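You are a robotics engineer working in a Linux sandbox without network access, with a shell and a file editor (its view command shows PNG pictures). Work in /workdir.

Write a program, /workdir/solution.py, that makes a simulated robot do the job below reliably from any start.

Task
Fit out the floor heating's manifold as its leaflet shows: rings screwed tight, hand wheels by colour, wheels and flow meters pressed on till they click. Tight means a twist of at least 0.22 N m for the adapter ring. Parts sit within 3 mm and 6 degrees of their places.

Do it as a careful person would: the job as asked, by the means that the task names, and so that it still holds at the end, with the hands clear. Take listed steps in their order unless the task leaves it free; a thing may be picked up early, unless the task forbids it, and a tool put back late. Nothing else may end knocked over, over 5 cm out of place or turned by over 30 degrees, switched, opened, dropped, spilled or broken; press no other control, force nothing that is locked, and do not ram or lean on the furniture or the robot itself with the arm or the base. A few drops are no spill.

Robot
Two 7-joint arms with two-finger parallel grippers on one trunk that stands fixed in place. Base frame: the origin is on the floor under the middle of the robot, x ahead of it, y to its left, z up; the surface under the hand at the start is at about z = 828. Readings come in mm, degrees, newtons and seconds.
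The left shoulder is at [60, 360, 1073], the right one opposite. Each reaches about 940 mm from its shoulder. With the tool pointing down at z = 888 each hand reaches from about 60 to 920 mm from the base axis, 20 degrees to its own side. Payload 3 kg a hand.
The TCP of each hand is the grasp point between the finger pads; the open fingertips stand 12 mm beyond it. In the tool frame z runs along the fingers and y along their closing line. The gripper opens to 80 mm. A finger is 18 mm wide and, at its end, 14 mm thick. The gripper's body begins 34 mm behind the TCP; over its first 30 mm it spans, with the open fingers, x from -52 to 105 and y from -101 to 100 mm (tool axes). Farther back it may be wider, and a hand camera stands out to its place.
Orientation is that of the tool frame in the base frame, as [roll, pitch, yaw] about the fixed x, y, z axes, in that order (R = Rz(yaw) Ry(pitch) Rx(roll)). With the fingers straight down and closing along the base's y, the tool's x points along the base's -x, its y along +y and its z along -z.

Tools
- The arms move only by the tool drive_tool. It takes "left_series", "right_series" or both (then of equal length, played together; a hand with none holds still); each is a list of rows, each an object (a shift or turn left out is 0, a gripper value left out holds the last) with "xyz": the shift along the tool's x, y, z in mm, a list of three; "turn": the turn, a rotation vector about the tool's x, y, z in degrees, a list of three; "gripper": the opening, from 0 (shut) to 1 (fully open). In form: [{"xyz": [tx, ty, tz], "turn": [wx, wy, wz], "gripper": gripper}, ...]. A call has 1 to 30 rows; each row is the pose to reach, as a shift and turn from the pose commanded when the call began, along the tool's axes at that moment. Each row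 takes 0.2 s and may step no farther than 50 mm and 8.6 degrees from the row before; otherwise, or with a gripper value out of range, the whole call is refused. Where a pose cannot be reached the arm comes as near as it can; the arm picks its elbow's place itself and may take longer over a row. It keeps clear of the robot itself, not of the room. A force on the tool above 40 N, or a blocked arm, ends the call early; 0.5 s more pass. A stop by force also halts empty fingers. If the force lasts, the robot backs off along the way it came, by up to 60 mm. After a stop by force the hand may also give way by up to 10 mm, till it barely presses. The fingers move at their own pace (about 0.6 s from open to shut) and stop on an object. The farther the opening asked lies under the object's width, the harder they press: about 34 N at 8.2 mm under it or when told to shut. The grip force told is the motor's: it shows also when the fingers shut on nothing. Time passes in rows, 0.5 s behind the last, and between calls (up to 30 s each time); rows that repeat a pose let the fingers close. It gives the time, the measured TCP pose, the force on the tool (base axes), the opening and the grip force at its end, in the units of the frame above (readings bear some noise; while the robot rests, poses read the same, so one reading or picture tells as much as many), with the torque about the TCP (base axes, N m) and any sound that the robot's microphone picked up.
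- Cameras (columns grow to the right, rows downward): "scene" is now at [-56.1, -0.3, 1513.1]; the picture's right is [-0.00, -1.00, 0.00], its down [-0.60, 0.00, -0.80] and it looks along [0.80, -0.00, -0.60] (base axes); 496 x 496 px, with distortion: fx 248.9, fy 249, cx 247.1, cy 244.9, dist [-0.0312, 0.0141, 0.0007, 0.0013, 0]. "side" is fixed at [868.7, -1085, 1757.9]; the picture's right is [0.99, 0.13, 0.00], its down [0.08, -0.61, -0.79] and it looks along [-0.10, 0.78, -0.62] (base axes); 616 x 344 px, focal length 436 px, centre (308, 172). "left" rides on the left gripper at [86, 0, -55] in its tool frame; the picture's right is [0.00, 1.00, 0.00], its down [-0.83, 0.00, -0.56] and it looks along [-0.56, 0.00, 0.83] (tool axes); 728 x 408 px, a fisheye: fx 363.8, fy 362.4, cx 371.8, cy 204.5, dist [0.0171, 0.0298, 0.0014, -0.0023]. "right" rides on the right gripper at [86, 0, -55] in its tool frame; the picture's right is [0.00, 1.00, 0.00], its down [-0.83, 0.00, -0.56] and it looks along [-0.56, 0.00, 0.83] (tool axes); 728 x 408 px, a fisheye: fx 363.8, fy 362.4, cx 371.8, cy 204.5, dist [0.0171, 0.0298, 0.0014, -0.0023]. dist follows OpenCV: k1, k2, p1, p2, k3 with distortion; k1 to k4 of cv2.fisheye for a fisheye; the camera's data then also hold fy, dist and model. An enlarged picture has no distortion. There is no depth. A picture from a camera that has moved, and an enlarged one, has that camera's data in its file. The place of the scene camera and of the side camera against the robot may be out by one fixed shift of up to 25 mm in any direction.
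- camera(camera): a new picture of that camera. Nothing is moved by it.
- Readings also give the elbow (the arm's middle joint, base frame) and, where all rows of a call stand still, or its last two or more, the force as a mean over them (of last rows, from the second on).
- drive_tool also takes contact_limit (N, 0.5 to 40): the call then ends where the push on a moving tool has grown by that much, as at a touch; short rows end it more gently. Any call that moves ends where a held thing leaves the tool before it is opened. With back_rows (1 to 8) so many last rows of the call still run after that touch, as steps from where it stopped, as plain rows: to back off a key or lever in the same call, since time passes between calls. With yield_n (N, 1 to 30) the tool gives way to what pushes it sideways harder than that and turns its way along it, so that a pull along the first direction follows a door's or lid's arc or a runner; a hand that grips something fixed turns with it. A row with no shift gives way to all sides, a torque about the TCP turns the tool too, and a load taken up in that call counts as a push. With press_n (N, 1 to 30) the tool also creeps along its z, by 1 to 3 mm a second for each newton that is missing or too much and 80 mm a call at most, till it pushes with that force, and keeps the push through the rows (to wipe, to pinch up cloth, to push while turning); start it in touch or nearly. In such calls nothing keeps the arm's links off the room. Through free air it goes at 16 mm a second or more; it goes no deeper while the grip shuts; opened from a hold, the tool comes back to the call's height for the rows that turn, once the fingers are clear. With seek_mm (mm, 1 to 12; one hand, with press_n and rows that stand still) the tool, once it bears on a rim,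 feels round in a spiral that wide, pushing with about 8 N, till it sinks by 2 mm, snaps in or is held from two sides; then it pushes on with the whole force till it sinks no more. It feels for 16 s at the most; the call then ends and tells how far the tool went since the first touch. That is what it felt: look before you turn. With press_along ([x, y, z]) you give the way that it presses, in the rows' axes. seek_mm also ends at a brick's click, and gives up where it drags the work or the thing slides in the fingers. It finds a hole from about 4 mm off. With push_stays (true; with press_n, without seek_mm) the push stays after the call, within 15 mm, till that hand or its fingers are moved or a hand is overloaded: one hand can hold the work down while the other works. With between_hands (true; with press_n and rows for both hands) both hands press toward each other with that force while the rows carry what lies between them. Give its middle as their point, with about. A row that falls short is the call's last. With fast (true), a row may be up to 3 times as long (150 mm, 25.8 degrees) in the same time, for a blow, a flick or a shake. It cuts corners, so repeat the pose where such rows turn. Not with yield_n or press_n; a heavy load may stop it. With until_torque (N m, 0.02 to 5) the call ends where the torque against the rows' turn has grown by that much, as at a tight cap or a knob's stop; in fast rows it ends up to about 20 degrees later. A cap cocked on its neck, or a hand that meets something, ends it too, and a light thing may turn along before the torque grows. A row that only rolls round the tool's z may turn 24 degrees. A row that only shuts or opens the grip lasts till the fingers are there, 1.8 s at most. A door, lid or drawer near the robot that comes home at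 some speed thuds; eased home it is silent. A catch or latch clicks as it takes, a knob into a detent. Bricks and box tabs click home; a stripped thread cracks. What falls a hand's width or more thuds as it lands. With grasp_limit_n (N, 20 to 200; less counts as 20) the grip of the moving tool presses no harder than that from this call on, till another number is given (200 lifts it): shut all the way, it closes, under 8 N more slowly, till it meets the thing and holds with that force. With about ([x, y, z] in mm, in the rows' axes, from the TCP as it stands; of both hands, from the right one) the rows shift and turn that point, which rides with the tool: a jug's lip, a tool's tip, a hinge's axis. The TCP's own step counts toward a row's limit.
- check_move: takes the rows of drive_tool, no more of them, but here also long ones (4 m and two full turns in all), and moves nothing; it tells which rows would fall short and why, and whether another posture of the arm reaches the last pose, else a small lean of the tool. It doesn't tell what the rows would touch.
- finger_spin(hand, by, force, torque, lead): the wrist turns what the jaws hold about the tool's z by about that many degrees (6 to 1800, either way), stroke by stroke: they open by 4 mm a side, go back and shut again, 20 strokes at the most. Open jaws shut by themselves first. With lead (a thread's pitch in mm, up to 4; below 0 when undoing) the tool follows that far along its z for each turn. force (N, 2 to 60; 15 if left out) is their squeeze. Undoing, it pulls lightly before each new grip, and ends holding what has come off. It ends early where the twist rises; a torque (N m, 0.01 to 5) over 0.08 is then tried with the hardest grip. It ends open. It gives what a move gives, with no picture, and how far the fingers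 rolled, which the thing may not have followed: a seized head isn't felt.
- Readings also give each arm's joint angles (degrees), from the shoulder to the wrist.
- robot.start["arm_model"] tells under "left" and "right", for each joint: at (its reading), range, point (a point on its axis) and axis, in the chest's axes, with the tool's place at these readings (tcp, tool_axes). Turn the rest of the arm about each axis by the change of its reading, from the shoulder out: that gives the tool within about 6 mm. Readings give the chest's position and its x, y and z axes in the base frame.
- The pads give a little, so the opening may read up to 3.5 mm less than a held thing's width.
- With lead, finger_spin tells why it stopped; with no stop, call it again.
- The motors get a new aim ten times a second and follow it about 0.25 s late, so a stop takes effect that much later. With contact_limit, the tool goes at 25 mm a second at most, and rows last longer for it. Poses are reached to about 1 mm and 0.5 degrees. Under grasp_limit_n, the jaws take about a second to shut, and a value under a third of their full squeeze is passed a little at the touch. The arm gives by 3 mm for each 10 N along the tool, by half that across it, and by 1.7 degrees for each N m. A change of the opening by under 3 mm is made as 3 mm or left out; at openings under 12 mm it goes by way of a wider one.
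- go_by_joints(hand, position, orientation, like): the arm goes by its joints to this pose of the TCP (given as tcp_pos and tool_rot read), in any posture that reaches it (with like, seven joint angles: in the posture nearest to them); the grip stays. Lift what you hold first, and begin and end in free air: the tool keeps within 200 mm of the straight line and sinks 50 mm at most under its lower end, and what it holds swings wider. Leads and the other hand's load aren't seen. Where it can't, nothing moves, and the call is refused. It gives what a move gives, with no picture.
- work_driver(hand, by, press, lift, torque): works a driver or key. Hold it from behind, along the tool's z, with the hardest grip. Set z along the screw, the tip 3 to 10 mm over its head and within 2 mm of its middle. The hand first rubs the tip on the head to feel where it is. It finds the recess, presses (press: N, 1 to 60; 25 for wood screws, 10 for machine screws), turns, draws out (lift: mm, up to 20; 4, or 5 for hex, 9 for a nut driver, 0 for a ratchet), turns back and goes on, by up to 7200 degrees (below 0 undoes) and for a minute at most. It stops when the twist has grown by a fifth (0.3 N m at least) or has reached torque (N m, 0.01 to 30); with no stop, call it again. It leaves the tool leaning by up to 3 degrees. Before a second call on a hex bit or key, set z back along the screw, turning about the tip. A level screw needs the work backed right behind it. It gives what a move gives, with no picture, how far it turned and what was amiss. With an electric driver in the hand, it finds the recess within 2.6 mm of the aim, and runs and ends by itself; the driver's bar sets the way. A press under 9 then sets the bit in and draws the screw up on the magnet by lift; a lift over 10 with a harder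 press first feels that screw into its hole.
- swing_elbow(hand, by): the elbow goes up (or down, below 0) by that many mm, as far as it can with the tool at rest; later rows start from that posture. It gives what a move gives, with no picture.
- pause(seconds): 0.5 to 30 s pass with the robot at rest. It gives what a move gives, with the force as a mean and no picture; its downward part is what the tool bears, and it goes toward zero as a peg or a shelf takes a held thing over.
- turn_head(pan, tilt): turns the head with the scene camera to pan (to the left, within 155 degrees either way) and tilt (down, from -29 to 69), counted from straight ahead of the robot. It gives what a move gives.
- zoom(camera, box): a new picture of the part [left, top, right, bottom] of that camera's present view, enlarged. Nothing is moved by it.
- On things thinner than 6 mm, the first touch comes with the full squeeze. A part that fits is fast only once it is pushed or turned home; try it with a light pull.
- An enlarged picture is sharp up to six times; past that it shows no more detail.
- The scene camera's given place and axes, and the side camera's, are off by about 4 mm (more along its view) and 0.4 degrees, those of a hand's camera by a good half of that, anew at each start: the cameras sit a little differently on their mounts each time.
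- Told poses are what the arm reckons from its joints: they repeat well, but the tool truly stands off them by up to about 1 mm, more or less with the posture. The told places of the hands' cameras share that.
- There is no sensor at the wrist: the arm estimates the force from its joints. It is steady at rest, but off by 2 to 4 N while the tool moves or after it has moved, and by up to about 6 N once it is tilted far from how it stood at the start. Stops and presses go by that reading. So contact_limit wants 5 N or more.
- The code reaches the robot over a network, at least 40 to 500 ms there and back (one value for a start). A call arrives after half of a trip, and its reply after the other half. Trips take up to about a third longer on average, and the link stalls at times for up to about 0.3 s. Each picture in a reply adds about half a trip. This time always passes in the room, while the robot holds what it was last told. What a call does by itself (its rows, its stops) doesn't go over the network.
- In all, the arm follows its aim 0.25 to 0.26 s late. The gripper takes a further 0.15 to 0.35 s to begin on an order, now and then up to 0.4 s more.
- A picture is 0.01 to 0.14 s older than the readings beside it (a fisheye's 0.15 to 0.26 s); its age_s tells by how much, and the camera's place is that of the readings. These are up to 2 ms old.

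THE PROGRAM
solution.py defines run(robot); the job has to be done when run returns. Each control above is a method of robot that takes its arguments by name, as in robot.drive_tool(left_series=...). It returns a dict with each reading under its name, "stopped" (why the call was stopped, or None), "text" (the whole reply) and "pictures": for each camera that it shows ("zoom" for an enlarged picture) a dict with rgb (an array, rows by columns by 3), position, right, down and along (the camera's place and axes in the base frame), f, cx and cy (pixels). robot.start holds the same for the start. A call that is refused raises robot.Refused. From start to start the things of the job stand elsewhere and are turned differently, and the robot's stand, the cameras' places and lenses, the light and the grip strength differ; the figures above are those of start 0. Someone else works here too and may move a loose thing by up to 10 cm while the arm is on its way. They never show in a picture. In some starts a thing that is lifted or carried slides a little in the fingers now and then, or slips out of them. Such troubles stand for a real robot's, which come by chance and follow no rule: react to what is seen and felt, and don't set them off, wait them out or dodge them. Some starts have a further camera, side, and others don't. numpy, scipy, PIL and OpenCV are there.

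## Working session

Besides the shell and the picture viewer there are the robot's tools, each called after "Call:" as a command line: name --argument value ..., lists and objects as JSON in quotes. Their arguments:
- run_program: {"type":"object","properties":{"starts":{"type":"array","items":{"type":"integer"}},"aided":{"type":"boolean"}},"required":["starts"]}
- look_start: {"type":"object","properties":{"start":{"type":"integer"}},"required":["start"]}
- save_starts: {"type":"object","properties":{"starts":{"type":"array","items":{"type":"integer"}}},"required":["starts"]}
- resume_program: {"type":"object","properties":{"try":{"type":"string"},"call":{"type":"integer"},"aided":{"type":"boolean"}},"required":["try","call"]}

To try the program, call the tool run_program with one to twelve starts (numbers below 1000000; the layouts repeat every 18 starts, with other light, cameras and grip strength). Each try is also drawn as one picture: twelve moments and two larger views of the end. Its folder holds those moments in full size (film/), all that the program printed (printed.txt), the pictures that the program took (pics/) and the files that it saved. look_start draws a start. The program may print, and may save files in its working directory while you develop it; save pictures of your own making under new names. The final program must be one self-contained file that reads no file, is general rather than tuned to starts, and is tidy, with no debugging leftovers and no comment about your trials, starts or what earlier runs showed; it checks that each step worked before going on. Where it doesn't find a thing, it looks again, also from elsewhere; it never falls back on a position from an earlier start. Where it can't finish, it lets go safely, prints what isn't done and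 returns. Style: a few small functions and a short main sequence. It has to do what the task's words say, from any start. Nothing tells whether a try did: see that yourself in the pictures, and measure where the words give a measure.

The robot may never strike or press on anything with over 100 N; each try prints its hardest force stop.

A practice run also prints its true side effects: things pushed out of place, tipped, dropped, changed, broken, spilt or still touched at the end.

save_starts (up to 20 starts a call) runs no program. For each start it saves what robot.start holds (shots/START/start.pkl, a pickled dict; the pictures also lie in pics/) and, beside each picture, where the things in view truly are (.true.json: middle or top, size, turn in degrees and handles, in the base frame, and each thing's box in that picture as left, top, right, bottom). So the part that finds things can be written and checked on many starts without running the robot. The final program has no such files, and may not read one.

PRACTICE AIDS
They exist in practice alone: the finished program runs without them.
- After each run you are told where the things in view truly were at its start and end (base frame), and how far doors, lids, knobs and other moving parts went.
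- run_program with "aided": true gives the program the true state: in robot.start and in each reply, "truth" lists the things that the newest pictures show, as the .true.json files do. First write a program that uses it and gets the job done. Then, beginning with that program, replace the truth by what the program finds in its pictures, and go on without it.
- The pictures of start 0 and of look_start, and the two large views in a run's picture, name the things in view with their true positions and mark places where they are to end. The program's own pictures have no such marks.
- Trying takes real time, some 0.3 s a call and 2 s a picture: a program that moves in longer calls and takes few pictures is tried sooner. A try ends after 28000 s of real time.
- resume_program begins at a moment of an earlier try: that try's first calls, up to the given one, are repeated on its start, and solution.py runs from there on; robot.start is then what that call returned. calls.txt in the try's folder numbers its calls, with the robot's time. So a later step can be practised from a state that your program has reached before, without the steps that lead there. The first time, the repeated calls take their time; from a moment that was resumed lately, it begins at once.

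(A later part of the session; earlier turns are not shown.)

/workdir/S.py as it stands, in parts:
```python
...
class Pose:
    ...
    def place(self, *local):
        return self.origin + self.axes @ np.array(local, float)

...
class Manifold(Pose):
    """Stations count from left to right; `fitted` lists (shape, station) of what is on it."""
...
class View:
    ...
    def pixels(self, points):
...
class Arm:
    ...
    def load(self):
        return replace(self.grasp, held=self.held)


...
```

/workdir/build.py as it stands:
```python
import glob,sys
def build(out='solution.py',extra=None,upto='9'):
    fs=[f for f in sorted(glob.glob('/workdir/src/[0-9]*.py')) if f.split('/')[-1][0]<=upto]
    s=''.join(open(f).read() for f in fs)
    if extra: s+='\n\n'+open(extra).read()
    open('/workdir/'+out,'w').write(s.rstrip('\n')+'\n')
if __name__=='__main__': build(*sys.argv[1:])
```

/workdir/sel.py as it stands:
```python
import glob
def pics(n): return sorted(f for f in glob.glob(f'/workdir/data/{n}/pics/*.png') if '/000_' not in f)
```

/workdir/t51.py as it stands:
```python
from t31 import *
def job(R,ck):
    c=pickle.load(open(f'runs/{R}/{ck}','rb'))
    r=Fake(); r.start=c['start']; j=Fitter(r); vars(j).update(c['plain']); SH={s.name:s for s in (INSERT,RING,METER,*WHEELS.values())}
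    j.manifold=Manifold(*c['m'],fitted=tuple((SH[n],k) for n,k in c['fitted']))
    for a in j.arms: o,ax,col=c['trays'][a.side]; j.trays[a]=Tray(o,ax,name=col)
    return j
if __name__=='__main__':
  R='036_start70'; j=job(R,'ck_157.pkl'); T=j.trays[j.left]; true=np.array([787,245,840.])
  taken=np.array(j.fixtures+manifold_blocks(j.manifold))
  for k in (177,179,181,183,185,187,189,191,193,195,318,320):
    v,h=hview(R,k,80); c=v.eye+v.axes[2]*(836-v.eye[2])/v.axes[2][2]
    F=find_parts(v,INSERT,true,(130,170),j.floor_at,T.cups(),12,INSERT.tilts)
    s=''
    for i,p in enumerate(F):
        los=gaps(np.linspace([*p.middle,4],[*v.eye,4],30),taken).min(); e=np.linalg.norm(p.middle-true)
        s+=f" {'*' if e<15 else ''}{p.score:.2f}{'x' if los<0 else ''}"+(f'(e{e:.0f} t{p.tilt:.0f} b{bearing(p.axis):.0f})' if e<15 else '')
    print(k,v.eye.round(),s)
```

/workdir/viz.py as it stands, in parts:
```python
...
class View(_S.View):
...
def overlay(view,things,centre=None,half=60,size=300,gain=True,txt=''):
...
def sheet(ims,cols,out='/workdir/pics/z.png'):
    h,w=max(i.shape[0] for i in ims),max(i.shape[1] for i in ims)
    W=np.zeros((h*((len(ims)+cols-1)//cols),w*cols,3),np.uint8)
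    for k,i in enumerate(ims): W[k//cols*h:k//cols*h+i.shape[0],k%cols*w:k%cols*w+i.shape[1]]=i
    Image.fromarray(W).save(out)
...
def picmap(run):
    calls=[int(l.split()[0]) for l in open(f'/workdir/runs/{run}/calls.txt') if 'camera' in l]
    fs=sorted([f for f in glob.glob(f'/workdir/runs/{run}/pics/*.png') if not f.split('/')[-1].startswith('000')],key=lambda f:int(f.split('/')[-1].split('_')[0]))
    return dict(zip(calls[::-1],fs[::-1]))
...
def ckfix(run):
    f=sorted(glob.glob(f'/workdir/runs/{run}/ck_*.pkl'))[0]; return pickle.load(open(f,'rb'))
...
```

View /workdir/pics/z.png

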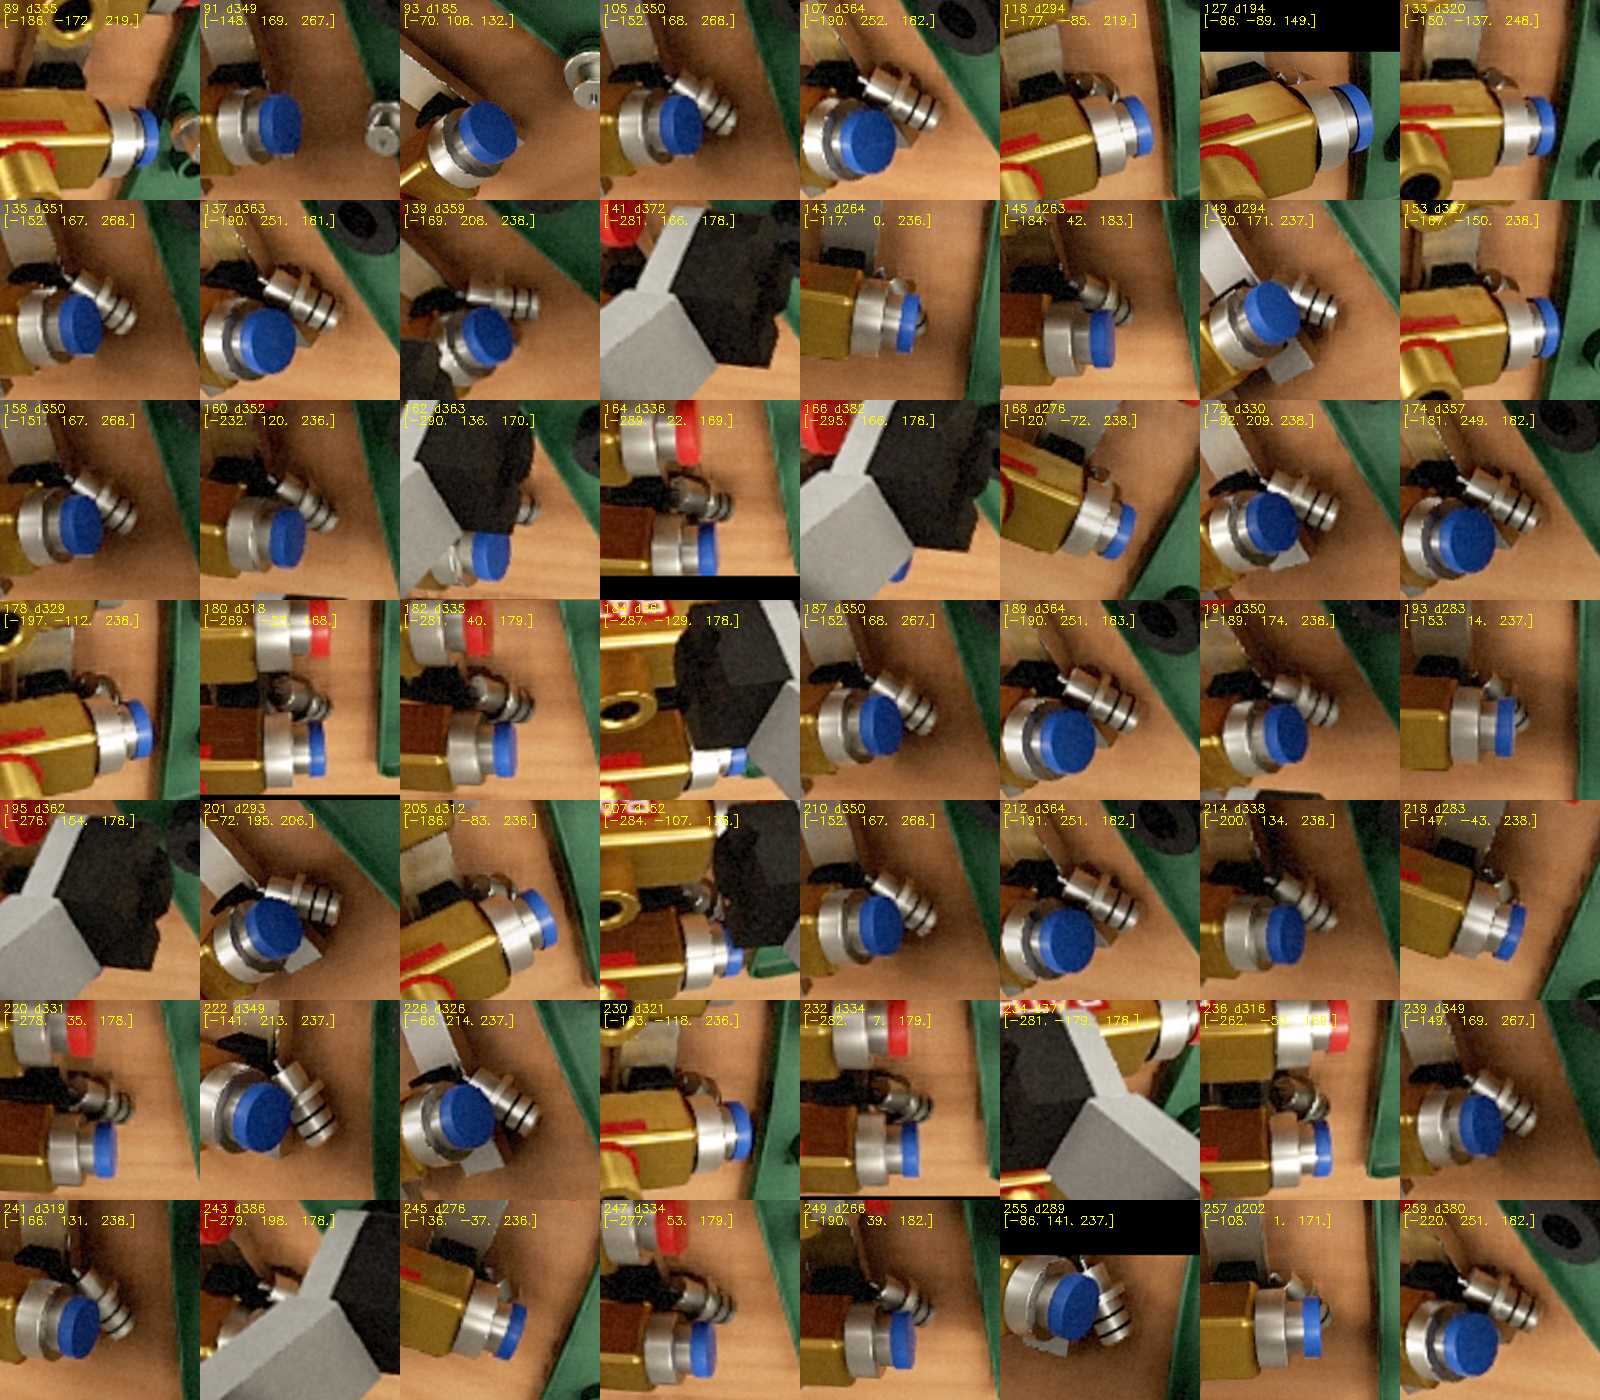

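```bash
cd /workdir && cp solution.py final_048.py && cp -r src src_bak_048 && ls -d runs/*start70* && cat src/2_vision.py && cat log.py
```

```text
runs/035_start70
runs/036_start70

# ----------------------------------------------------------------------------------- seeing

COLOURS = {  # hue, its tolerance, range of saturation, range of brightness
    "red": (1, 11, 0.6, 2, 0.07, 2), "yellow": (52, 9, 0.58, 2, 0.25, 2),
    "green": (124, 22, 0.45, 2, 0.12, 2), "blue": (223, 25, 0.5, 2, 0.07, 2),
    "brass": (38, 15, 0.62, 2, 0.1, 2), "bore": (0, 999, -1, 2, -1, 0.1),
    "black": (0, 999, -1, 0.24, -1, 0.26), "steel": (0, 999, -1, 0.32, 0.2, 2),
    "wood": (24, 9, 0.38, 0.76, 0.1, 2), "pad": (0, 999, -1, 2, -1, 0.26),
    "green tray": (140, 30, 0.25, 2, -1, 2), "white tray": (0, 999, -1, 0.28, 0.3, 2)}


def blur(image, sigma):
    return cv2.GaussianBlur(image, (0, 0), sigma) if sigma else image


def above(value, limit, softness):
    return np.clip(0.5 + (value - limit) / softness, 0, 1)


class View:
    """A hand camera's picture; `fix` is a shift of the camera along its own axes."""

    def __init__(self, picture, fix=(0, 0, 0)):
        self.picture = picture
        self.axes = np.array([picture[key] for key in ("right", "down", "along")], float)
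        self.eye = picture["position"] + fix @ self.axes
        self.rgb = np.asarray(picture["rgb"], np.float32) / 255
        self.free = np.ones(self.rgb.shape[:2], np.float32)
        self.maps = {("free", 0): self.free}

    def hide(self, corners):
        """Disregard what lies behind a solid with these corners."""
        cv2.fillConvexPoly(self.free, cv2.convexHull(self.pixels(corners).astype(np.int32)), 0)

    def pixels(self, points):
        picture = self.picture
        x, y, z = np.moveaxis((points - self.eye) @ self.axes.T, -1, 0)
        k, r = picture["dist"], np.sqrt(x * x + y * y) + 1e-9
        t = np.arctan2(r, z)
        s = t * t
        gain = t * (1 + s * (k[0] + s * (k[1] + s * (k[2] + s * k[3])))) / r
        return np.stack([picture["cx"] + picture["f"] * gain * x,
                         picture["cy"] + picture["fy"] * gain * y], -1)

    def shows(self, points, margin=3):
        uv = self.pixels(points)
        return np.all((uv > margin) & (uv < np.array(self.rgb.shape[1::-1]) - margin), -1)

    def map(self, name, sigma=0):
        """How much each pixel has of a colour, or of "edges" or "stripes"."""
        if (name, sigma) not in self.maps:
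            self.maps[name, sigma] = (blur(self.map(name), sigma) if sigma else
                                      self.colour(name) if name in COLOURS else
                                      getattr(self, name)())
        return self.maps[name, sigma]

    def colour(self, name):
        hue, spread, pale, vivid, dark, bright = COLOURS[name]
        h, s, v = cv2.split(cv2.cvtColor(blur(self.rgb, 1.0), cv2.COLOR_RGB2HSV))
        s = s * v / (v + 0.02)
        return (above(spread, abs((h - hue + 180) % 360 - 180), 6) * above(s, pale, 0.14)
                * above(vivid, s, 0.14) * above(v, dark, 0.08) * above(bright, v, 0.08) * self.free)

    def stripes(self):
        """Where there is a thin dark line on a lighter ground."""
        grey = blur(self.rgb.mean(2), 0.7)
        ground = cv2.morphologyEx(grey, cv2.MORPH_CLOSE, np.ones((7, 7)))
        return above((ground - grey) / (ground + 0.05), 0.22, 0.25) * self.free

    def edges(self):
        """The strength of edges, as vectors at twice the angle across them."""
        smooth = blur(self.rgb, 0.9)
        gx, gy = (cv2.Sobel(smooth, -1, *order, scale=0.125) for order in ((1, 0), (0, 1)))
        xx, yy, xy = (gx * gx).sum(2), (gy * gy).sum(2), (gx * gy).sum(2)
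        faint = 0.002 + 0.03 * blur(smooth.mean(2), 4)
        energy = np.sqrt((xx + yy + faint ** 2) * (blur(xx + yy, 2.5) + faint ** 2))
        return np.dstack([xx - yy, 2 * xy]) * (self.free / energy)[..., None]

    def sample(self, name, points, sigma=0):
        """The map's values at a grid (rows, columns, 3) of points."""
        uv = self.pixels(points).astype(np.float32)
        return cv2.remap(self.map(name, sigma), uv, None, cv2.INTER_LINEAR)


@dataclass
class Marks:
    """What a thing should look like.

    Edges are rows of point and tangent; spots are, for each colour, rows of point and weight.
    """
    edges: np.ndarray
    spots: dict


def cross_axes(axis, towards):
    side = np.cross(axis, towards)
    side = unit(side if side @ side > 1e-6 else np.cross(axis, X + 0.1 * Y))
    return side, np.cross(side, axis)


def cast(part, starts, directions, steps, shrink=0.0):
    """At which height rays first enter a part, whether they do, and where."""
    points = starts[:, None] + steps[:, None] * directions[:, None] - part.foot
    h = points @ part.axis
    r = np.sqrt(np.maximum((points * points).sum(2) - h * h, 0))
    within = r < part.shape.radius_at(h) - shrink
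    first = np.arange(len(h)), within.argmax(1)
    return h[first], within.any(1), points[first] + part.foot


def unhidden(points, eye, parts, reach=60):
    """Which points no part hides from the eye."""
    rays, free = unit(eye - points), np.ones(len(points), bool)
    for part in parts:
        near = free & (np.linalg.norm(np.cross(rays, part.middle - points), axis=1)
                       < np.hypot(part.shape.height / 2, part.shape.radius))
        free[near] = ~cast(part, points[near], rays[near], np.arange(0.8, reach, 1.5), 0.15)[1]
    return free


def outline(part, eye):
    """Points and tangents of those edges of a part that can be seen from the eye."""
    shape, points, tangents = part.shape, [], []
    side, front = cross_axes(part.axis, eye - part.middle)
    circles = {(band[end], band[2 + end]) for band in shape.bands for end in (0, 1)}
    for h, r in [shape.bore[:2], *circles, *shape.lines]:
        angles = np.linspace(0, 2 * np.pi, int(2.6 * r), endpoint=False)[:, None]
        points += [part.at(h) + r * (np.cos(angles) * front + np.sin(angles) * side)]
        tangents += [np.cos(angles) * side - np.sin(angles) * front]
    for (low, high, r0, r1, _), sign in itertools.product(shape.bands, (-1, 1)):
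        cosine = min(r0 / max((eye - part.middle) @ front, 1e-6), 1)
        out = cosine * front + sign * np.sqrt(1 - cosine ** 2) * side
        a, b = part.at(low) + r0 * out, part.at(high) + r1 * out
        count = int(np.linalg.norm(np.cross(unit(a - eye), b - a)) / 2.2)
        points += [a + (np.arange(count)[:, None] + 0.5) / max(count, 1) * (b - a)]
        tangents += [np.tile(unit(b - a), (count, 1))]
    bore, points, tangents = len(points[0]), np.vstack(points), np.vstack(tangents)
    seen = unhidden(points, eye, [part])
    seen[:bore] = (eye - part.at(shape.height)) @ part.axis > 0
    return np.column_stack([points, tangents])[seen]


def seal_spots(part, eye):
    """Points on the O-rings of a part (weight > 0) and beside them (< 0)."""
    front = cross_axes(part.axis, eye - part.middle)[1]
    return np.array([[*part.at(h + off) + part.shape.radius_at(h) * turn(part.axis, angle) @ front,
                      weight / 14] for h in part.shape.seals for angle in range(-45, 46, 15)
                     for off, weight in ((0, 1), (-3.2, -0.5), (3.2, -0.5))])


def colour_spots(part, eye):
    """Points that should show a colour (weight > 0) or should not show the main one (< 0)."""
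    shape, gaze = part.shape, unit(part.middle - eye)
    side, along = cross_axes(gaze, part.axis)
    step, reach = max(shape.radius / 5, 2), np.hypot(shape.height / 2, shape.radius)
    u, v = np.meshgrid(*(np.arange(-(size // step) - 3, size // step + 4) * step
                         for size in (shape.radius, reach)))
    plane = part.middle + u.reshape(-1, 1) * side + v.reshape(-1, 1) * along
    h, hit, points = cast(part, plane, unit(plane - eye), np.arange(-reach, reach, 1.2))
    colours = shape.colours(part.tilt)[np.searchsorted([band[1] for band in shape.bands[:-1]], h)]
    rays, mouth = plane - eye, part.at(shape.bore[0]) - eye
    off = rays * (mouth @ part.axis / (rays @ part.axis + 1e-9))[:, None] - mouth
    if mouth @ part.axis < 0:
        colours[np.linalg.norm(off, axis=1) < shape.bore[1]] = shape.bore[2]
    points, spots = np.where(hit[:, None], points, plane), {}
    for colour in set(colours[hit]) - {None}:
        own = hit & (colours == colour)
        weights = own / np.sqrt(own.sum() * np.sum(hit & colours.astype(bool)))
        if colour == shape.colour:
            grown = cv2.dilate(own.reshape(u.shape).astype(np.uint8), np.ones((5, 5)))
            halo = (grown.ravel() > 0) & ~hit
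            weights = weights - halo / max(halo.sum(), 1)
        spots[colour] = np.column_stack([points, weights])[weights != 0]
    if shape.seals and part.tilt > 20:
        spots["stripes"] = seal_spots(part, eye)
    return spots


def marks_of(parts, eye, screens=()):
    """The marks of some parts, without those that they or the screens hide from each other."""
    edges, spots = [], {}
    for part in parts:
        others = [other for other in (*parts, *screens) if other is not part]
        rows = outline(part, eye)
        edges.append(rows[unhidden(rows[:, :3], eye, others, 90)])
        for colour, rows in colour_spots(part, eye).items():
            spots.setdefault(colour, []).append(rows[unhidden(rows[:, :3], eye, others, 90)])
    spots = {colour: np.vstack(rows) for colour, rows in spots.items()}
    total = sum(np.maximum(rows[:, 3], 0).sum() for rows in spots.values())
    return Marks(np.vstack(edges), {colour: rows * [1, 1, 1, 1 / max(total, 0.3)]
                                    for colour, rows in spots.items() if len(rows)})


def colour_likeness(view, spots, matrices, shifts, sigma):
    return sum(view.sample(colour, rows[:, :3] @ matrices + shifts[:, None], sigma) @ rows[:, 3]
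               for colour, rows in spots.items())


def likeness(view, marks, matrices, shifts, sigma=0, colour_share=1.0):
    """How well the picture agrees with the marks, for each of many small moves of them."""
    shown = view.shows(marks.edges[:, :3])
    if shown.sum() < 12:
        return np.zeros(len(shifts))
    points, tangents = np.hsplit(marks.edges[shown], 2)
    dx, dy = unit(view.pixels(points + 0.1 * tangents) - view.pixels(points)).T
    wanted = np.column_stack([dy * dy - dx * dx, -2 * dx * dy]) / len(shown)
    matrices = matrices.transpose(0, 2, 1)
    edges = view.sample("edges", points @ matrices + shifts[:, None], sigma)
    colours = colour_likeness(view, marks.spots, matrices, shifts, sigma)
    return np.einsum("ijk,jk->i", edges, wanted) + colour_share * colours


def fit(view, marks, pivot, slides, turns=(), finest=0.15, stiffness=0.0):
    """Search, coarse to fine, the move of the marks that suits the picture best.

    Slides are vectors as long as the search is wide; turns likewise are rotation vectors about
    the pivot. Returns the move as matrix and shift, and its score.
    """
    slides, turns = np.reshape(slides, (-1, 3)), np.reshape(turns, (-1, 3))
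    count, widest = len(slides) + len(turns), np.linalg.norm(slides, axis=1).max()
    half = 3 if count < 4 else 2
    offsets = grid(*[(-1, 1, 2 * half + 1)] * count)
    scale = view.picture["f"] / np.linalg.norm(pivot - view.eye)
    best, span = np.zeros(count), 1.0
    while True:
        tries, step = best + span * offsets, span * widest / half
        matrices = rotation(tries[:, len(slides):] @ turns)
        shifts = pivot - matrices @ pivot + tries[:, :len(slides)] @ slides
        sigma = min((0, 1, 2, 4, 8), key=lambda s: abs(s - 0.4 * step * scale))
        scores = likeness(view, marks, matrices, shifts, sigma, min(step / 1.5, 1))
        k = np.argmax(scores - stiffness * (tries ** 2).sum(1))
        if step < finest:
            return matrices[k], shifts[k], likeness(view, marks, matrices[[k]], shifts[[k]])[0]
        best, span = tries[k], span * (0.4 if half == 3 else 0.5)


def fit_part(view, part, slides, turns=(), screens=(), plain=False, **options):
    marks = Marks(outline(part, view.eye), {}) if plain else marks_of([part], view.eye, screens)
    matrix, shift, score = fit(view, marks, part.middle, slides, turns, **options)
    return replace(part.moved(matrix, shift), score=score)


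def scan(view, marks, pivot, reach, step, yaws=(0,), most=1):
    """The level moves, within reach, at which the colours of the marks suit best."""
    gx, gy = np.meshgrid(*(np.arange(-size, size + 1, step) for size in reach))
    offsets = gx.reshape(-1, 1) * X + gy.reshape(-1, 1) * Y
    every = {colour: 1 + len(rows) // 140 for colour, rows in marks.spots.items()}
    spots = {colour: rows[::every[colour]] * [1, 1, 1, every[colour]]
             for colour, rows in marks.spots.items()}
    sigma = 2 if step * view.picture["f"] > 4 * np.linalg.norm(pivot - view.eye) else 1
    matrices = [turn(UP, yaw) for yaw in yaws]
    scores = np.array([colour_likeness(view, spots, m.T, offsets + pivot - m @ pivot, sigma)
                       for m in matrices])
    best = scores.max(0).reshape(gx.shape).astype(np.float32)
    peaks = np.flatnonzero((best == cv2.dilate(best, np.ones((7, 7)))) & (best > 0.15))
    moves = []
    for k in peaks[np.argsort(-best.ravel()[peaks])][:most]:
        matrix = matrices[scores[:, k].argmax()]
        moves.append((matrix, offsets[k] + pivot - matrix @ pivot))
    return moves

# ---- dev logging
import time as _t, traceback as _tb, pickle as _pk, os as _os, sys as _sys, json as _js
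np.set_printoptions(precision=1, suppress=True, linewidth=200)
_LOG = open("log.txt", "w"); _S = dict(n=0, clock=0, depth=0)
def _log(*a): print(f"[{_S['n']:4d} {_S['clock']:4.0f}]" + "  " * _S['depth'], *a, file=_LOG, flush=True)
def _d(x):
    if isinstance(x, Option): return f"<opt {x.cost:.1f} at {x.pose.origin} h{x.pose.heading:.0f} lean{x.pose.lean:.0f} span{x.span:.0f}+{x.slack:.0f}>"
    if isinstance(x, Part): return f"<{x.shape.name} {x.foot} t{x.tilt:.0f} b{bearing(x.axis):.0f} s{x.score:.2f}>"
    if isinstance(x, Pose): return f"<{x.origin} y{bearing(x.axes[:,0]):.1f} s{x.score:.2f}>"
    if isinstance(x, Arm): return x.side
    if isinstance(x, Shape): return x.name
    if isinstance(x, View): return "view"
    if isinstance(x, (list, tuple)): return "[" + " ".join(map(_d, x[:6])) + "]"
    if isinstance(x, float): return f"{x:.2f}"
    return str(x)[:60]
def _wrap(cls, name, after=None, before=True):
    if not hasattr(cls, name): return
    f = getattr(cls, name)
    def g(self, *a, **k):
        if before: _log(name, *map(_d, a)); _S['depth'] += 1
        try: r = f(self, *a, **k)
        except Trouble as e:
            if not getattr(e, 'told', 0): e.told = 1; _log("TROUBLE", e, _S.get('last', '').replace('\n', ' | ') if 'get there' in str(e) else ''); _S['drops'] or print("TROUBLE", _S['n'], name, str(e)[:70])
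            raise
        finally: _S['depth'] -= before
        if after and not (name == 'sightings' and a[4][0] == 112): _log(" =" if before else name, after(self, r, *a))
        return r
    g.__name__ = name
    setattr(cls, name, g)
for _n in "fit pick lay_down put_in screw_tight bring_near".split(): _wrap(Fitter, _n)
_wrap(Arm, "press_home", lambda s, r: f"{s.pose.origin} F{s.force}", False)
_wrap(Arm, 'feel_in', None, False)
for _n in "fetch confirm get_bearings".split(): _wrap(Fitter, _n, None, False)
_wrap(Arm, "get_clear", None, False)
_wrap(Bench, "view_manifold", lambda s, r, *a: _d(s.manifold), False)
_wrap(Bench, "search", lambda s, r, *a: _d(r), False)
_wrap(Bench, "calibrate", lambda s, r, a: f"{a.fix}", False)
_wrap(Bench, "survey", lambda s, r, a, sh: " ".join(f"{p.shape.name[:3]}{p.foot[:2].round()}t{p.tilt:.0f}:{p.score:.2f}" for p in s.loose[a]), False)
_wrap(Bench, "sightings", lambda s, r, a, v, sh, c, reach, *x: " ".join(f"{p.shape.name[:3]}{p.middle[:2].round()}t{p.tilt:.0f}b{bearing(p.axis):.0f}:{p.score:.2f}" for p in r) + f" r{reach[0]}", False)
_wrap(Arm, "feel_to", lambda s, r, g, *a: f"{r} miss {s.pose.origin - g.origin} F{s.force}", False)
_wrap(Arm, "set_jaws", lambda s, r, *a: f"{float(a[0]):.0f} w{s.width} F{s.force}", False)
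_fit_part, _choose, _persist = fit_part, Bench.choose, Fitter.persist
def fit_part(view, part, *a, **k):
    r = _fit_part(view, part, *a, **k)
    who = _sys._getframe(1).f_code.co_name
    if who == "refit_part": who = _sys._getframe(2).f_code.co_name
    if who in ("pick", "confirm", "check_aim"): _log(f"see/{who} d{r.middle - part.middle} turn {np.linalg.norm(swing(part.axis, r.axis)):.1f} s{r.score:.2f}")
    return r
_refit_held = refit_held
def refit_held(view, part, y):
    r = _refit_held(view, part, y)
    _log(f"see/held d{r.middle - part.middle} foot{r.foot - part.foot} turn {swing(part.axis, r.axis) @ y:.1f} s{r.score:.2f}")
    return r
def _ch(s, arm, o, purpose):
    r = _choose(s, arm, o, purpose)
    if purpose != "look": _log("choose", purpose, _d(r))
    return r
Bench.choose = _ch
_free_way = free_way
def free_way(arm, goal, blocks):
    try: return _free_way(arm, goal, blocks)
    except Trouble:
        _pk.dump((arm.side, arm.joints, arm.pose.origin, arm.pose.axes, arm.width, goal.origin, goal.axes, blocks), open(f"way_{_S['n']}.pkl", "wb")); raise
_SHAPES = {s.name: s for s in (INSERT, RING, METER, *WHEELS.values())}
def _save(job):
    m = job.manifold; st = lambda p: (p.origin, p.axes)
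    plain = {k: v for k, v in vars(job).items() if k not in ('left', 'right', 'arms', 'manifold', 'trays', 'loose', 'supplies', 'strays')}
    _pk.dump(dict(step=_S['step'], n=_S['n'], plain=plain, m=st(m), fitted=[(s.name, k) for s, k in m.fitted], start=_S['start'],
                  trays={a.side: (*st(t), t.name) for a, t in job.trays.items()}, fix={a.side: a.fix for a in job.arms}), open(f"ck_{_S['n']}.pkl", "wb"))
def _load(job, c):
    vars(job).update(c['plain'])
    job.manifold = Manifold(*c['m'], fitted=tuple((_SHAPES[n], k) for n, k in c['fitted']))
    for a in job.arms:
        a.fix = c['fix'][a.side][:3]; o, ax, col = c['trays'][a.side]; job.trays[a] = Tray(o, ax, name=col)
def _per(job, step, *a):
    if _sys._getframe(1).f_code.co_name != 'run': return _persist(job, step, *a)
    _S['job'] = job; _S['step'] = _S.get('step', 0) + 1; c = _S.get('ck')
    if c and _S['step'] == 1: _load(job, c)
    if c and _S['step'] <= c['step']: return
    if _S['step'] > _S.get('until', 99): raise SystemExit
    if _S['drops'] and 11 <= _S['step'] <= 18 and (RING, a[-1]) not in job.manifold.fitted: return _log('-- skipped', _S['step'])
    try: _persist(job, step, *a)
    except Trouble as e:
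        if not _S['drops']: raise
        _log("-- GAVE UP step", _S['step'], e); print("GAVE UP", _S['step'], e); return
    _save(job); _log("-- done step", _S['step']); _S['dropped'] = None
Fitter.persist = _per
def _inject(name, k):
    plan = _S.get('drops', {}).get(str(_S.get('step')))
    if name != 'drive_tool' or not plan or 'job' not in _S: return
    for arm in _S['job'].arms:
        rows = k.get(arm.side + '_series')
        if rows and arm.held and len(rows) > 1 and 'xyz' in rows[0]:
            plan[0] -= 1
            if plan[0] == -1:
                i = int(plan[1] * (len(rows) - 1))
                rows += [dict(rows[-1]) for _ in range(8)]
                for n, row in enumerate(rows):
                    if n >= i: row['gripper'] = (arm.width + 7) / 80 if n < i + 4 else 0
                _S['dropped'] = arm.held.shape.name; _log('INJECT drop', arm.pose.origin, '->', arm.pose.place(*rows[i]['xyz']), i, len(rows) - 8)
class _Robot:
    def __init__(s, r): s._r = r; s.start = _S['start']; s.start.update({k: v for k, v in r.start.items() if k != 'pictures'}); s.Refused = r.Refused
    def __getattr__(s, name):
        def call(**k):
            _inject(name, k)
            r = getattr(s._r, name)(**k); _S['n'] += 1; _S['clock'] = r.get('clock', _S['clock'])
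            h = k.get('hand') or ('left' if 'left_series' in k else 'right')
            extra = [l for l in r['text'].split('\n') if not l.startswith(('left_', 'right_', 'chest', 'head pan', 'clock', 'left joints', 'right joints', 'stopped', 'stops so'))]
            odd = r['stopped'] and 'contact_limit' not in k
            _S['last'] = r['text']
            if name == 'camera' and _S.get('dropped') and r.get('truth'):
                t = [t for t in (r['truth']['things'] if isinstance(r['truth'], dict) else r['truth']) if t['name'] == _S['dropped'] and t['centre'][2] < 900]
                t = [(*map(round, x['centre']), x['tilt']) for x in t]
                if t and t != _S.get('told'): _log('TRUTH', t); _S['told'] = t
            who = {_sys._getframe(i).f_code.co_name for i in (3, 4, 5)}
            if name != 'camera' and (extra or odd or name == 'go_by_joints' or 'press_n' in k or 'press_home' in who or ('bring_near' in who and ('shift' in who or 'feel_to' in who)) or 'until_torque' in k):
                _log("*", name, r[h + '_tcp_pos'], r[h + '_tool_rot'], 'F', r[h + '_force'], 'M', r[h + '_moment'], 'w', r[h + '_width'], 'g', r[h + '_grip_force'], 'q4', r[h + '_joint angles'][3], (r['stopped'] or '')[-130:], extra)
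            return r
        return call
_run = run
def run(robot):
    t = _t.time(); _S['start'] = {k: v for k, v in robot.start.items() if k != 'pictures'}
    opt = _js.load(open('/workdir/opt.json'))
    _S['until'] = opt.get('until', 99); _S['drops'] = opt.get('drops', {})
    if _S['drops'] == 'random':
        g = np.random.default_rng(int(abs(sum(robot.start['left_tcp_pos'])) * 10) + opt.get('seed', 0))
        _S['drops'] = {str(k): [1, g.uniform(0, 0.9)] for k in opt['steps']}; _log(_S['drops'])
    if robot.start['clock'] > 0:
        _S['ck'] = c = _pk.load(open('/workdir/runs/' + opt['ck'], 'rb')); _S['start'] = dict(c['start']); _S['n'] = c['n']
    try: _run(_Robot(robot))
    except SystemExit: pass
    except Exception: _log(_tb.format_exc()); print("CRASH", _tb.format_exc()[-400:])
    print("real", round(_t.time() - t), "cpu", round(_t.process_time()), "sim", _S['clock'])
```

```bash
cd /workdir && ls runs/035_start70 runs/036_start70 && grep -n "TROUBLE\|TRUTH" runs/035_start70/log.txt | head -20; grep -n "TROUBLE\|TRUTH" runs/036_start70/log.txt | head; cat runs/036_start70/printed.txt | head -20; grep -c "slipped out" runs/0{39,40,41,44,45,48}_*/{log,printed}.txt 2>/dev/null | grep -v ":0"; ls runs | sed 's/_.*//' | uniq -c | tail -14 | tr '\n' ' '
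```

```text
runs/035_start70:
calls.txt
ck_125.pkl
ck_157.pkl
ck_24.pkl
ck_51.pkl
ck_80.pkl
film
film.png
log.txt
pics
printed.txt
solution.py

runs/036_start70:
calls.txt
ck_157.pkl
film
film.png
log.txt
pics
printed.txt
solution.py
54:[  94  148]     TROUBLE the valve insert has slipped out of the fingers 
99:[ 161  240]     TROUBLE the left hand finds no room to push the valve insert free 
104:[ 166  248]     TROUBLE the left hand finds no room to push the valve insert free 
109:[ 171  255]     TROUBLE the left hand finds no room to push the valve insert free 
114:[ 176  263]     TROUBLE the left hand finds no room to push the valve insert free 
119:[ 181  271]     TROUBLE the left hand finds no room to push the valve insert free 
124:[ 185  278]     TROUBLE the left hand finds no room to push the valve insert free 
129:[ 190  286]     TROUBLE the left hand finds no room to push the valve insert free 
134:[ 195  294]     TROUBLE the left hand finds no room to push the valve insert free 
143:[ 220  330]   TROUBLE no valve insert is to be found 
9:[ 173  263]     TROUBLE the valve insert has slipped out of the fingers 
18:[ 195  297]   TROUBLE no valve insert is to be found 
27:[ 218  333]   TROUBLE no valve insert is to be found 
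36:[ 241  371]   TROUBLE no valve insert is to be found 
45:[ 262  401]   TROUBLE no valve insert is to be found 
54:[ 283  432]   TROUBLE no valve insert is to be found 
63:[ 303  462]   TROUBLE no valve insert is to be found 
74:[ 325  501]     TROUBLE something is in the way of the left fingers 
83:[ 344  532]   TROUBLE no valve insert is to be found 
TROUBLE 173 pick the valve insert has slipped out of the fingers
TROUBLE 195 fetch no valve insert is to be found
TROUBLE 218 fetch no valve insert is to be found
TROUBLE 241 fetch no valve insert is to be found
TROUBLE 262 fetch no valve insert is to be found
TROUBLE 283 fetch no valve insert is to be found
TROUBLE 303 fetch no valve insert is to be found
TROUBLE 325 pick something is in the way of the left fingers
TROUBLE 344 fetch no valve insert is to be found
Stopped, because no valve insert is to be found. Not done: valve insert at station 1, adapter ring at station 4, adapter ring at station 3, adapter ring at station 2, adapter ring at station 1, tightening at station 1, tightening at station 2, tightening at station 3, tightening at station 4, red hand wheel at station 1, yellow hand wheel at station 2, green hand wheel at station 3, blue hand wheel at station 4, flow meter at station 1, flow meter at station 2, flow meter at station 3, flow meter at station 4.
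real 353 cpu 75 sim 537.3
runs/040_start100/log.txt:1
runs/040_start104/log.txt:2
runs/040_start105/log.txt:2
runs/040_start92/log.txt:1
runs/040_start98/log.txt:3
runs/040_start99/log.txt:3
runs/040_start100/printed.txt:1
runs/040_start104/printed.txt:2
runs/040_start105/printed.txt:2
runs/040_start92/printed.txt:1
runs/040_start98/printed.txt:3
runs/040_start99/printed.txt:3
runs/044_start205/log.txt:1
runs/044_start211/log.txt:1
runs/044_start205/printed.txt:1
runs/044_start211/printed.txt:1
runs/048_start225/printed.txt:1
runs/048_start231/printed.txt:1
runs/048_start234/printed.txt:1
      4 035       1 036       2 037       2 038       4 039      12 040      12 041       8 042       1 043      12 044      12 045       1 046       1 047      12 048 
```

```bash
cd /workdir && grep -H "GAVE UP" runs/04[23]_*/printed.txt | head -40; grep -c "INJECT" runs/042_*/log.txt
```

```text
runs/042_start108/printed.txt:GAVE UP 6 no valve insert is to be found
runs/042_start109/printed.txt:GAVE UP 10 no adapter ring is to be found
runs/042_start109/printed.txt:GAVE UP 17 the green hand wheel has slipped out of the fingers
runs/042_start112/printed.txt:GAVE UP 6 no valve insert is to be found
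runs/042_start112/printed.txt:GAVE UP 10 no adapter ring is to be found
runs/042_start112/printed.txt:GAVE UP 16 no yellow hand wheel is to be found
runs/042_start112/printed.txt:GAVE UP 18 the right hand finds no room to lay the blue hand wheel down
runs/042_start115/printed.txt:GAVE UP 6 the left hand did not get there: None
runs/042_start115/printed.txt:GAVE UP 10 no adapter ring is to be found
runs/042_start115/printed.txt:GAVE UP 16 no yellow hand wheel is to be found
runs/042_start116/printed.txt:GAVE UP 6 no valve insert is to be found
runs/042_start116/printed.txt:GAVE UP 10 no adapter ring is to be found
runs/042_start119/printed.txt:GAVE UP 10 no adapter ring is to be found
runs/042_start119/printed.txt:GAVE UP 18 no blue hand wheel is to be found
runs/042_start120/printed.txt:GAVE UP 6 something is in the way of the left fingers
runs/042_start120/printed.txt:GAVE UP 8 no adapter ring is to be found
runs/042_start123/printed.txt:GAVE UP 6 no valve insert is to be found
runs/042_start123/printed.txt:GAVE UP 10 no adapter ring is to be found
runs/042_start123/printed.txt:GAVE UP 16 no yellow hand wheel is to be found
runs/042_start123/printed.txt:GAVE UP 17 no green hand wheel is to be found
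runs/042_start123/printed.txt:GAVE UP 18 no blue hand wheel is to be found
runs/042_start108/log.txt:9
runs/042_start109/log.txt:8
runs/042_start112/log.txt:8
runs/042_start115/log.txt:8
runs/042_start116/log.txt:7
runs/042_start119/log.txt:8
runs/042_start120/log.txt:8
runs/042_start123/log.txt:7
```

```bash
cd /workdir && cat > t74.py <<'EOF'
from viz import *
run='036_start70'
c=ckfix(run); print(c['m'], c['trays']['left'])
M=Manifold(*c['m'])
m=picmap(run)
P=M.place(45,155,12)
ims=[]
for k in sorted(m):
    if k<174: continue
    v=View(load(m[k]))
    u=v.pixels(P); d=np.linalg.norm(P-v.eye)
    if 20<u[0]<708 and 20<u[1]<388 and d<400:
        ims.append(overlay(v,[],P,70,260,txt=f'{k} d{d:.0f}\n{(v.eye-P).round()}'))
print(len(ims))
sheet(ims[:12],6)
EOF
python3 t74.py; grep -n "slipped" -B4 -A3 runs/040_start{100,104,105,92,98,99}/log.txt runs/044_start{205,211}/log.txt | grep -E "TROUBLE|survey" | cut -c1-220 | head -40
```

```text
(array([751.  ,  83.57, 828.  ]), array([[ 0.99,  0.14,  0.  ],
       [-0.14,  0.99,  0.  ],
       [ 0.  ,  0.  ,  1.  ]])) (array([765.33, 402.33, 828.  ]), array([[ 1.  , -0.01,  0.  ],
       [ 0.01,  1.  ,  0.  ],
       [ 0.  ,  0.  ,  1.  ]]), 'green tray')
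64
runs/040_start100/log.txt:395:[ 721 1266]     TROUBLE the flow meter has slipped out of the fingers 
runs/040_start100/log.txt-398-[ 726 1276]   survey flo[ 681. -349.]t97:1.40
runs/040_start104/log.txt:269:[ 533  956]     TROUBLE the green hand wheel has slipped out of the fingers 
runs/040_start104/log.txt-272-[ 538  964]   survey blu[ 785. -299.]t0:1.90 flo[ 747. -511.]t0:1.40 flo[ 853. -405.]t97:1.28 flo[ 854. -490.]t97:1.27 flo[ 744. -449.]t97:1.22 gre[ 740. -410.]t92:1.71
runs/040_start104/log.txt:344:[ 650 1133]     TROUBLE the flow meter has slipped out of the fingers 
runs/040_start105/log.txt:89:[ 147  215]     TROUBLE the valve insert has slipped out of the fingers 
runs/040_start105/log.txt-92-[ 152  223]   survey ada[655. 331.]t0:2.14 ada[652. 201.]t0:2.10 ada[663. 267.]t0:2.10 ada[679. 140.]t0:2.02 val[801. 211.]t79:1.29
runs/040_start105/log.txt:378:[ 714 1144]     TROUBLE the flow meter has slipped out of the fingers 
runs/040_start92/log.txt-403-[ 722 1185]     TROUBLE the right hand did not get there: stopped in row 3 (right hand): the held thing left the tool; the commanded pose is now the measured one clock: 1184.8 | left_tcp_pos:
runs/040_start92/log.txt:404:[ 723 1186] TROUBLE the flow meter has slipped out of the fingers 
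runs/040_start92/log.txt-407-[ 728 1194]   survey flo[ 719. -358.]t97:1.37
runs/040_start98/log.txt:73:[ 133  194]     TROUBLE the valve insert has slipped out of the fingers 
runs/040_start98/log.txt-103-[ 181  266]     TROUBLE the left hand did not get there: stopped in row 3 (left hand): the held thing left the tool; the commanded pose is now the measured one clock: 266.1 | left_tcp_pos: [7
runs/040_start98/log.txt:104:[ 182  267] TROUBLE the valve insert has slipped out of the fingers 
runs/040_start98/log.txt-107-[ 186  274]   survey ada[710. 434.]t0:2.08 ada[709. 369.]t0:2.08 ada[709. 306.]t0:2.04 ada[682. 479.]t0:1.97 val[716. 498.]t79:1.36
runs/040_start98/log.txt-247-[ 527  880]     TROUBLE the right hand did not get there: stopped in row 3 (right hand): the held thing left the tool; the commanded pose is now the measured one clock: 880.3 | left_tcp_pos: 
runs/040_start98/log.txt:248:[ 528  882] TROUBLE the red hand wheel has slipped out of the fingers 
runs/040_start98/log.txt-250-[ 531  889]   survey blu[ 784. -144.]t0:1.93 gre[ 746. -230.]t0:1.93 red[ 702. -151.]t0:1.91 flo[ 814. -293.]t0:1.53 yel[ 820. -228.]t0:1.78 flo[ 692. -281.]t97:1.13 flo[ 776. -310.]t97:1.09 
runs/040_start99/log.txt:278:[ 536  942]     TROUBLE the blue hand wheel has slipped out of the fingers 
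runs/040_start99/log.txt-281-[ 540  949]   survey flo[ 661. -503.]t0:1.48 flo[ 669. -424.]t97:1.27 flo[ 797. -402.]t97:1.23 flo[ 755. -461.]t97:1.15 blu[ 714. -232.]t92:1.49
runs/040_start99/log.txt:367:[ 676 1168]     TROUBLE the flow meter has slipped out of the fingers 
runs/040_start99/log.txt:378:[ 696 1204]     TROUBLE the flow meter has slipped out of the fingers 
runs/044_start205/log.txt-276-[ 531  892]     TROUBLE the right hand did not get there: stopped in row 3 (right hand): the held thing left the tool; the commanded pose is now the measured one clock: 891.9 | left_tcp_pos:
runs/044_start205/log.txt:277:[ 532  893] TROUBLE the blue hand wheel has slipped out of the fingers 
runs/044_start205/log.txt-279-[ 534  896]   survey blu[ 616. -234.]t0:1.86 flo[ 651. -382.]t0:1.47 flo[ 581. -384.]t0:1.47 flo[ 597. -454.]t0:1.43 flo[ 524. -458.]t97:1.34
runs/044_start211/log.txt:56:[  96  134]     TROUBLE the valve insert has slipped out of the fingers 
runs/044_start211/log.txt-58-[  99  138]   survey ada[619. 481.]t0:1.84 ada[650. 549.]t0:1.76 ada[623. 416.]t0:1.71 val[734. 572.]t0:1.35 val[745. 356.]t0:1.26 ada[627. 353.]t0:1.40
```

View /workdir/pics/z.png

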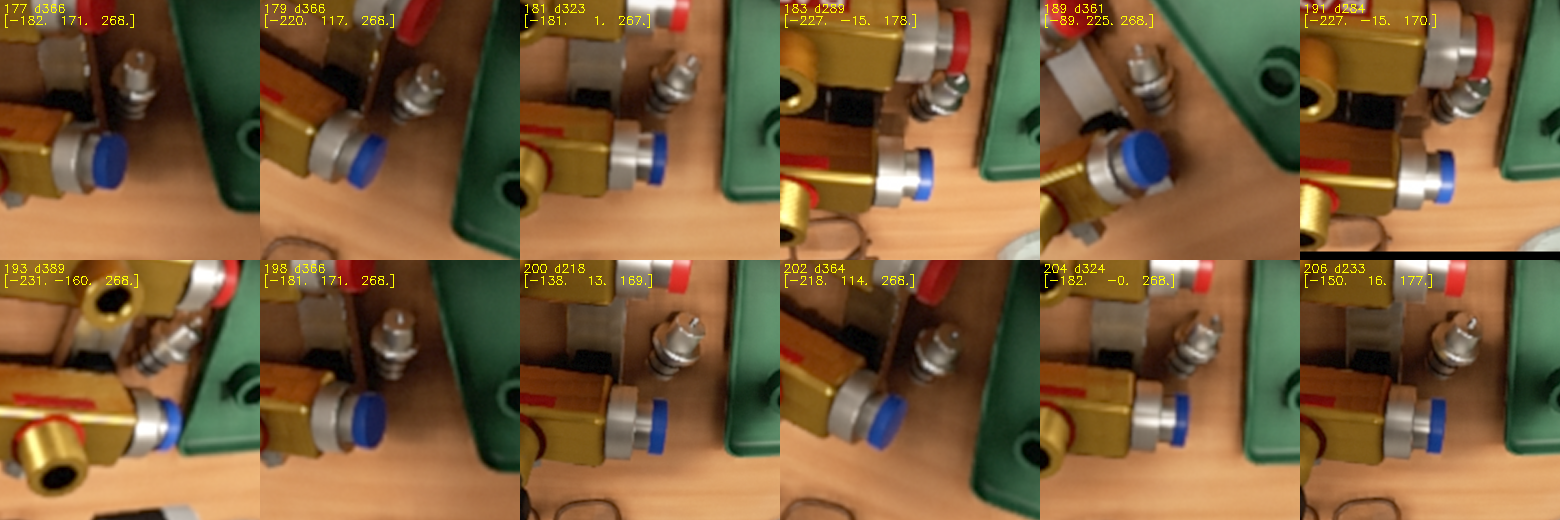

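```bash
cd /workdir && cat t71.py | head -50; cat build.py; cat dev.py | head -30
```

```text
from t51 import *
import S as M, re, collections
new=M.catches
def old(option, blocks):
    if not option.held: return False
    swept = grid((-9, 9, 5), (option.span / 2 + 1.2, option.opening / 2, 4), (7, 12, 2), (0, 0, 1))
    swept = np.vstack([swept, swept * [1, -1, 1, 1]])
    return gaps(carried(swept, option.pose), blocks).min() < -0.3
def cks(R): return sorted((os.path.basename(p) for p in glob.glob(f'runs/{R}/ck_*.pkl')),key=lambda p:int(re.findall(r'\d+',p)[-1]))
import os
def plan(j,arm,part,station,f):
    M.catches=f; j.loose[arm]=[part]
    grasp=cheapest(arm,j.grasps_for(arm,[part],station),j.blocks())
    limit=grasp.cost-10 if grasp else TOO_DEAR
    h=limit>0 and part.tilt>30 and cheapest(arm,pinches(part),j.blocks(),limit)
    o=h or grasp
    if not o: return None
    T=j.trays[arm]; a=(bearing(o.pose.axes[:,1])-bearing(T.axes[:,0]))%90; a=min(a,90-a)
    return dict(kind='pinch' if h else 'grasp',cost=round(o.cost,1),caught=bool(new(o,j.blocks())),angle=round(a),z=round(o.pose.origin[2],1),span=o.span,lean=round(o.pose.lean),pose=o.pose)
def show(d): return d and {k:v for k,v in d.items() if k!='pose'}
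if __name__=='__main__':
  if sys.argv[1]=='one':
    R='040_start105'; j=job(R,cks(R)[-2]); arm=j.right
    j.trays[arm]=Tray(np.array([707.8,-402.5,828]),turn(UP,5.5),name='white tray')
    v=View(load(picmap('045_start213')[724]))
    p=likeliest(j.sightings(arm,v,METER,np.array([635,-495,843.]),(30,30),2,j.PROPPED)); print(p.foot,p.tilt,bearing(p.axis),p.score)
    for f in (old,new): print(show(plan(j,arm,p,3,f)))
  else:
    g=np.random.default_rng(int(sys.argv[1])); runs=sorted(os.path.basename(d) for d in glob.glob('runs/044_*'))
    st=collections.Counter()
    for n in range(int(sys.argv[2])):
        R=g.choice(runs); shape,tilt=[(METER,97.4),(METER,97.4),(INSERT,78.7),(METER,0),(INSERT,0),(RING,0),(WHEELS['red'],0)][g.integers(7)]
        j=job(R,cks(R)[{METER:17,INSERT:1,RING:5}.get(shape,13)]); arm=j.keeper(shape); T=j.trays[arm]
        B=np.array(tray_blocks(T)[1:])
        while True:
            ax=turn(UP,g.uniform(0,360))@turn(Y,tilt)@UP; pt=T.place(g.uniform(-95,95),g.uniform(-126,126),4)
            p=Part(shape,pt-shape.height/2*ax*FLAT+shape.sag(tilt)*UP,ax); d=gaps(part_balls(p,30),B).min()
            if -1<d<3: break
        k=0 if shape not in (METER,) else g.integers(4)
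        a,b=plan(j,arm,p,k,old),plan(j,arm,p,k,new)
        same=(a is None and b is None) or (a and b and np.allclose(a['pose'].place(9,9,9),b['pose'].place(9,9,9)) and a['cost']==b['cost'])
        st[shape.name[:8],tilt,'same' if same else 'diff']+=1
        if not same or not a or a['caught']: print(R[4:],shape.name[:8],tilt,'\n   old',show(a),'\n   new',show(b),flush=True)
    print(st)
import glob,sys
def build(out='solution.py',extra=None,upto='9'):
    fs=[f for f in sorted(glob.glob('/workdir/src/[0-9]*.py')) if f.split('/')[-1][0]<=upto]
    s=''.join(open(f).read() for f in fs)
    if extra: s+='\n\n'+open(extra).read()
    open('/workdir/'+out,'w').write(s.rstrip('\n')+'\n')
if __name__=='__main__': build(*sys.argv[1:])
import numpy as np, time
from scipy.spatial.transform import Rotation as Rot

def rot_of(rpy): return Rot.from_euler('xyz', rpy, degrees=True).as_matrix()
def down(yaw=0., tilt=0., roll=0.):
    return Rot.from_euler('z', yaw, degrees=True).as_matrix() @ np.diag([-1.,1,-1]) @ Rot.from_euler('yx', [tilt, roll], degrees=True).as_matrix()
class H:
    def __init__(s, robot):
        s.robot=robot; s.last=dict(robot.start)
    def note(s,r):
        s.last.update({k:v for k,v in r.items()}); return r
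    def pose(s,h): return np.array(s.last[h+'_tcp_pos'],float), rot_of(s.last[h+'_tool_rot'])
    def move(s,h,p,R=None,grip=None,step=40,**kw):
        p0,R0=s.pose(h)
        if R is None: R=R0
        d=R0.T@(np.array(p,float)-p0); w=Rot.from_matrix(R0.T@R).as_rotvec(degrees=True)
        n=int(max(1,np.ceil(np.linalg.norm(d)/step),np.ceil(np.linalg.norm(w)/8)))
        rows=[dict(xyz=list(d*k/n),turn=list(w*k/n)) for k in range(1,n+1)]
        if grip is not None:
            for r in rows: r['gripper']=grip
        return s.note(s.robot.drive_tool(**{h+'_series':rows},**kw))

def project(c, P):
    P=np.asarray(P,float); d=P-np.asarray(c['position'])
    x,y,z=d@np.asarray(c['right']),d@np.asarray(c['down']),d@np.asarray(c['along'])
    k=c.get('dist'); fy=c.get('fy',c['f'])
    if c.get('model')=='fisheye':
        r=np.hypot(x,y)+1e-12; t=np.arctan2(r,z)
        s=t*(1+k[0]*t**2+k[1]*t**4+k[2]*t**6+k[3]*t**8)/r
        u,v=x*s,y*s
```

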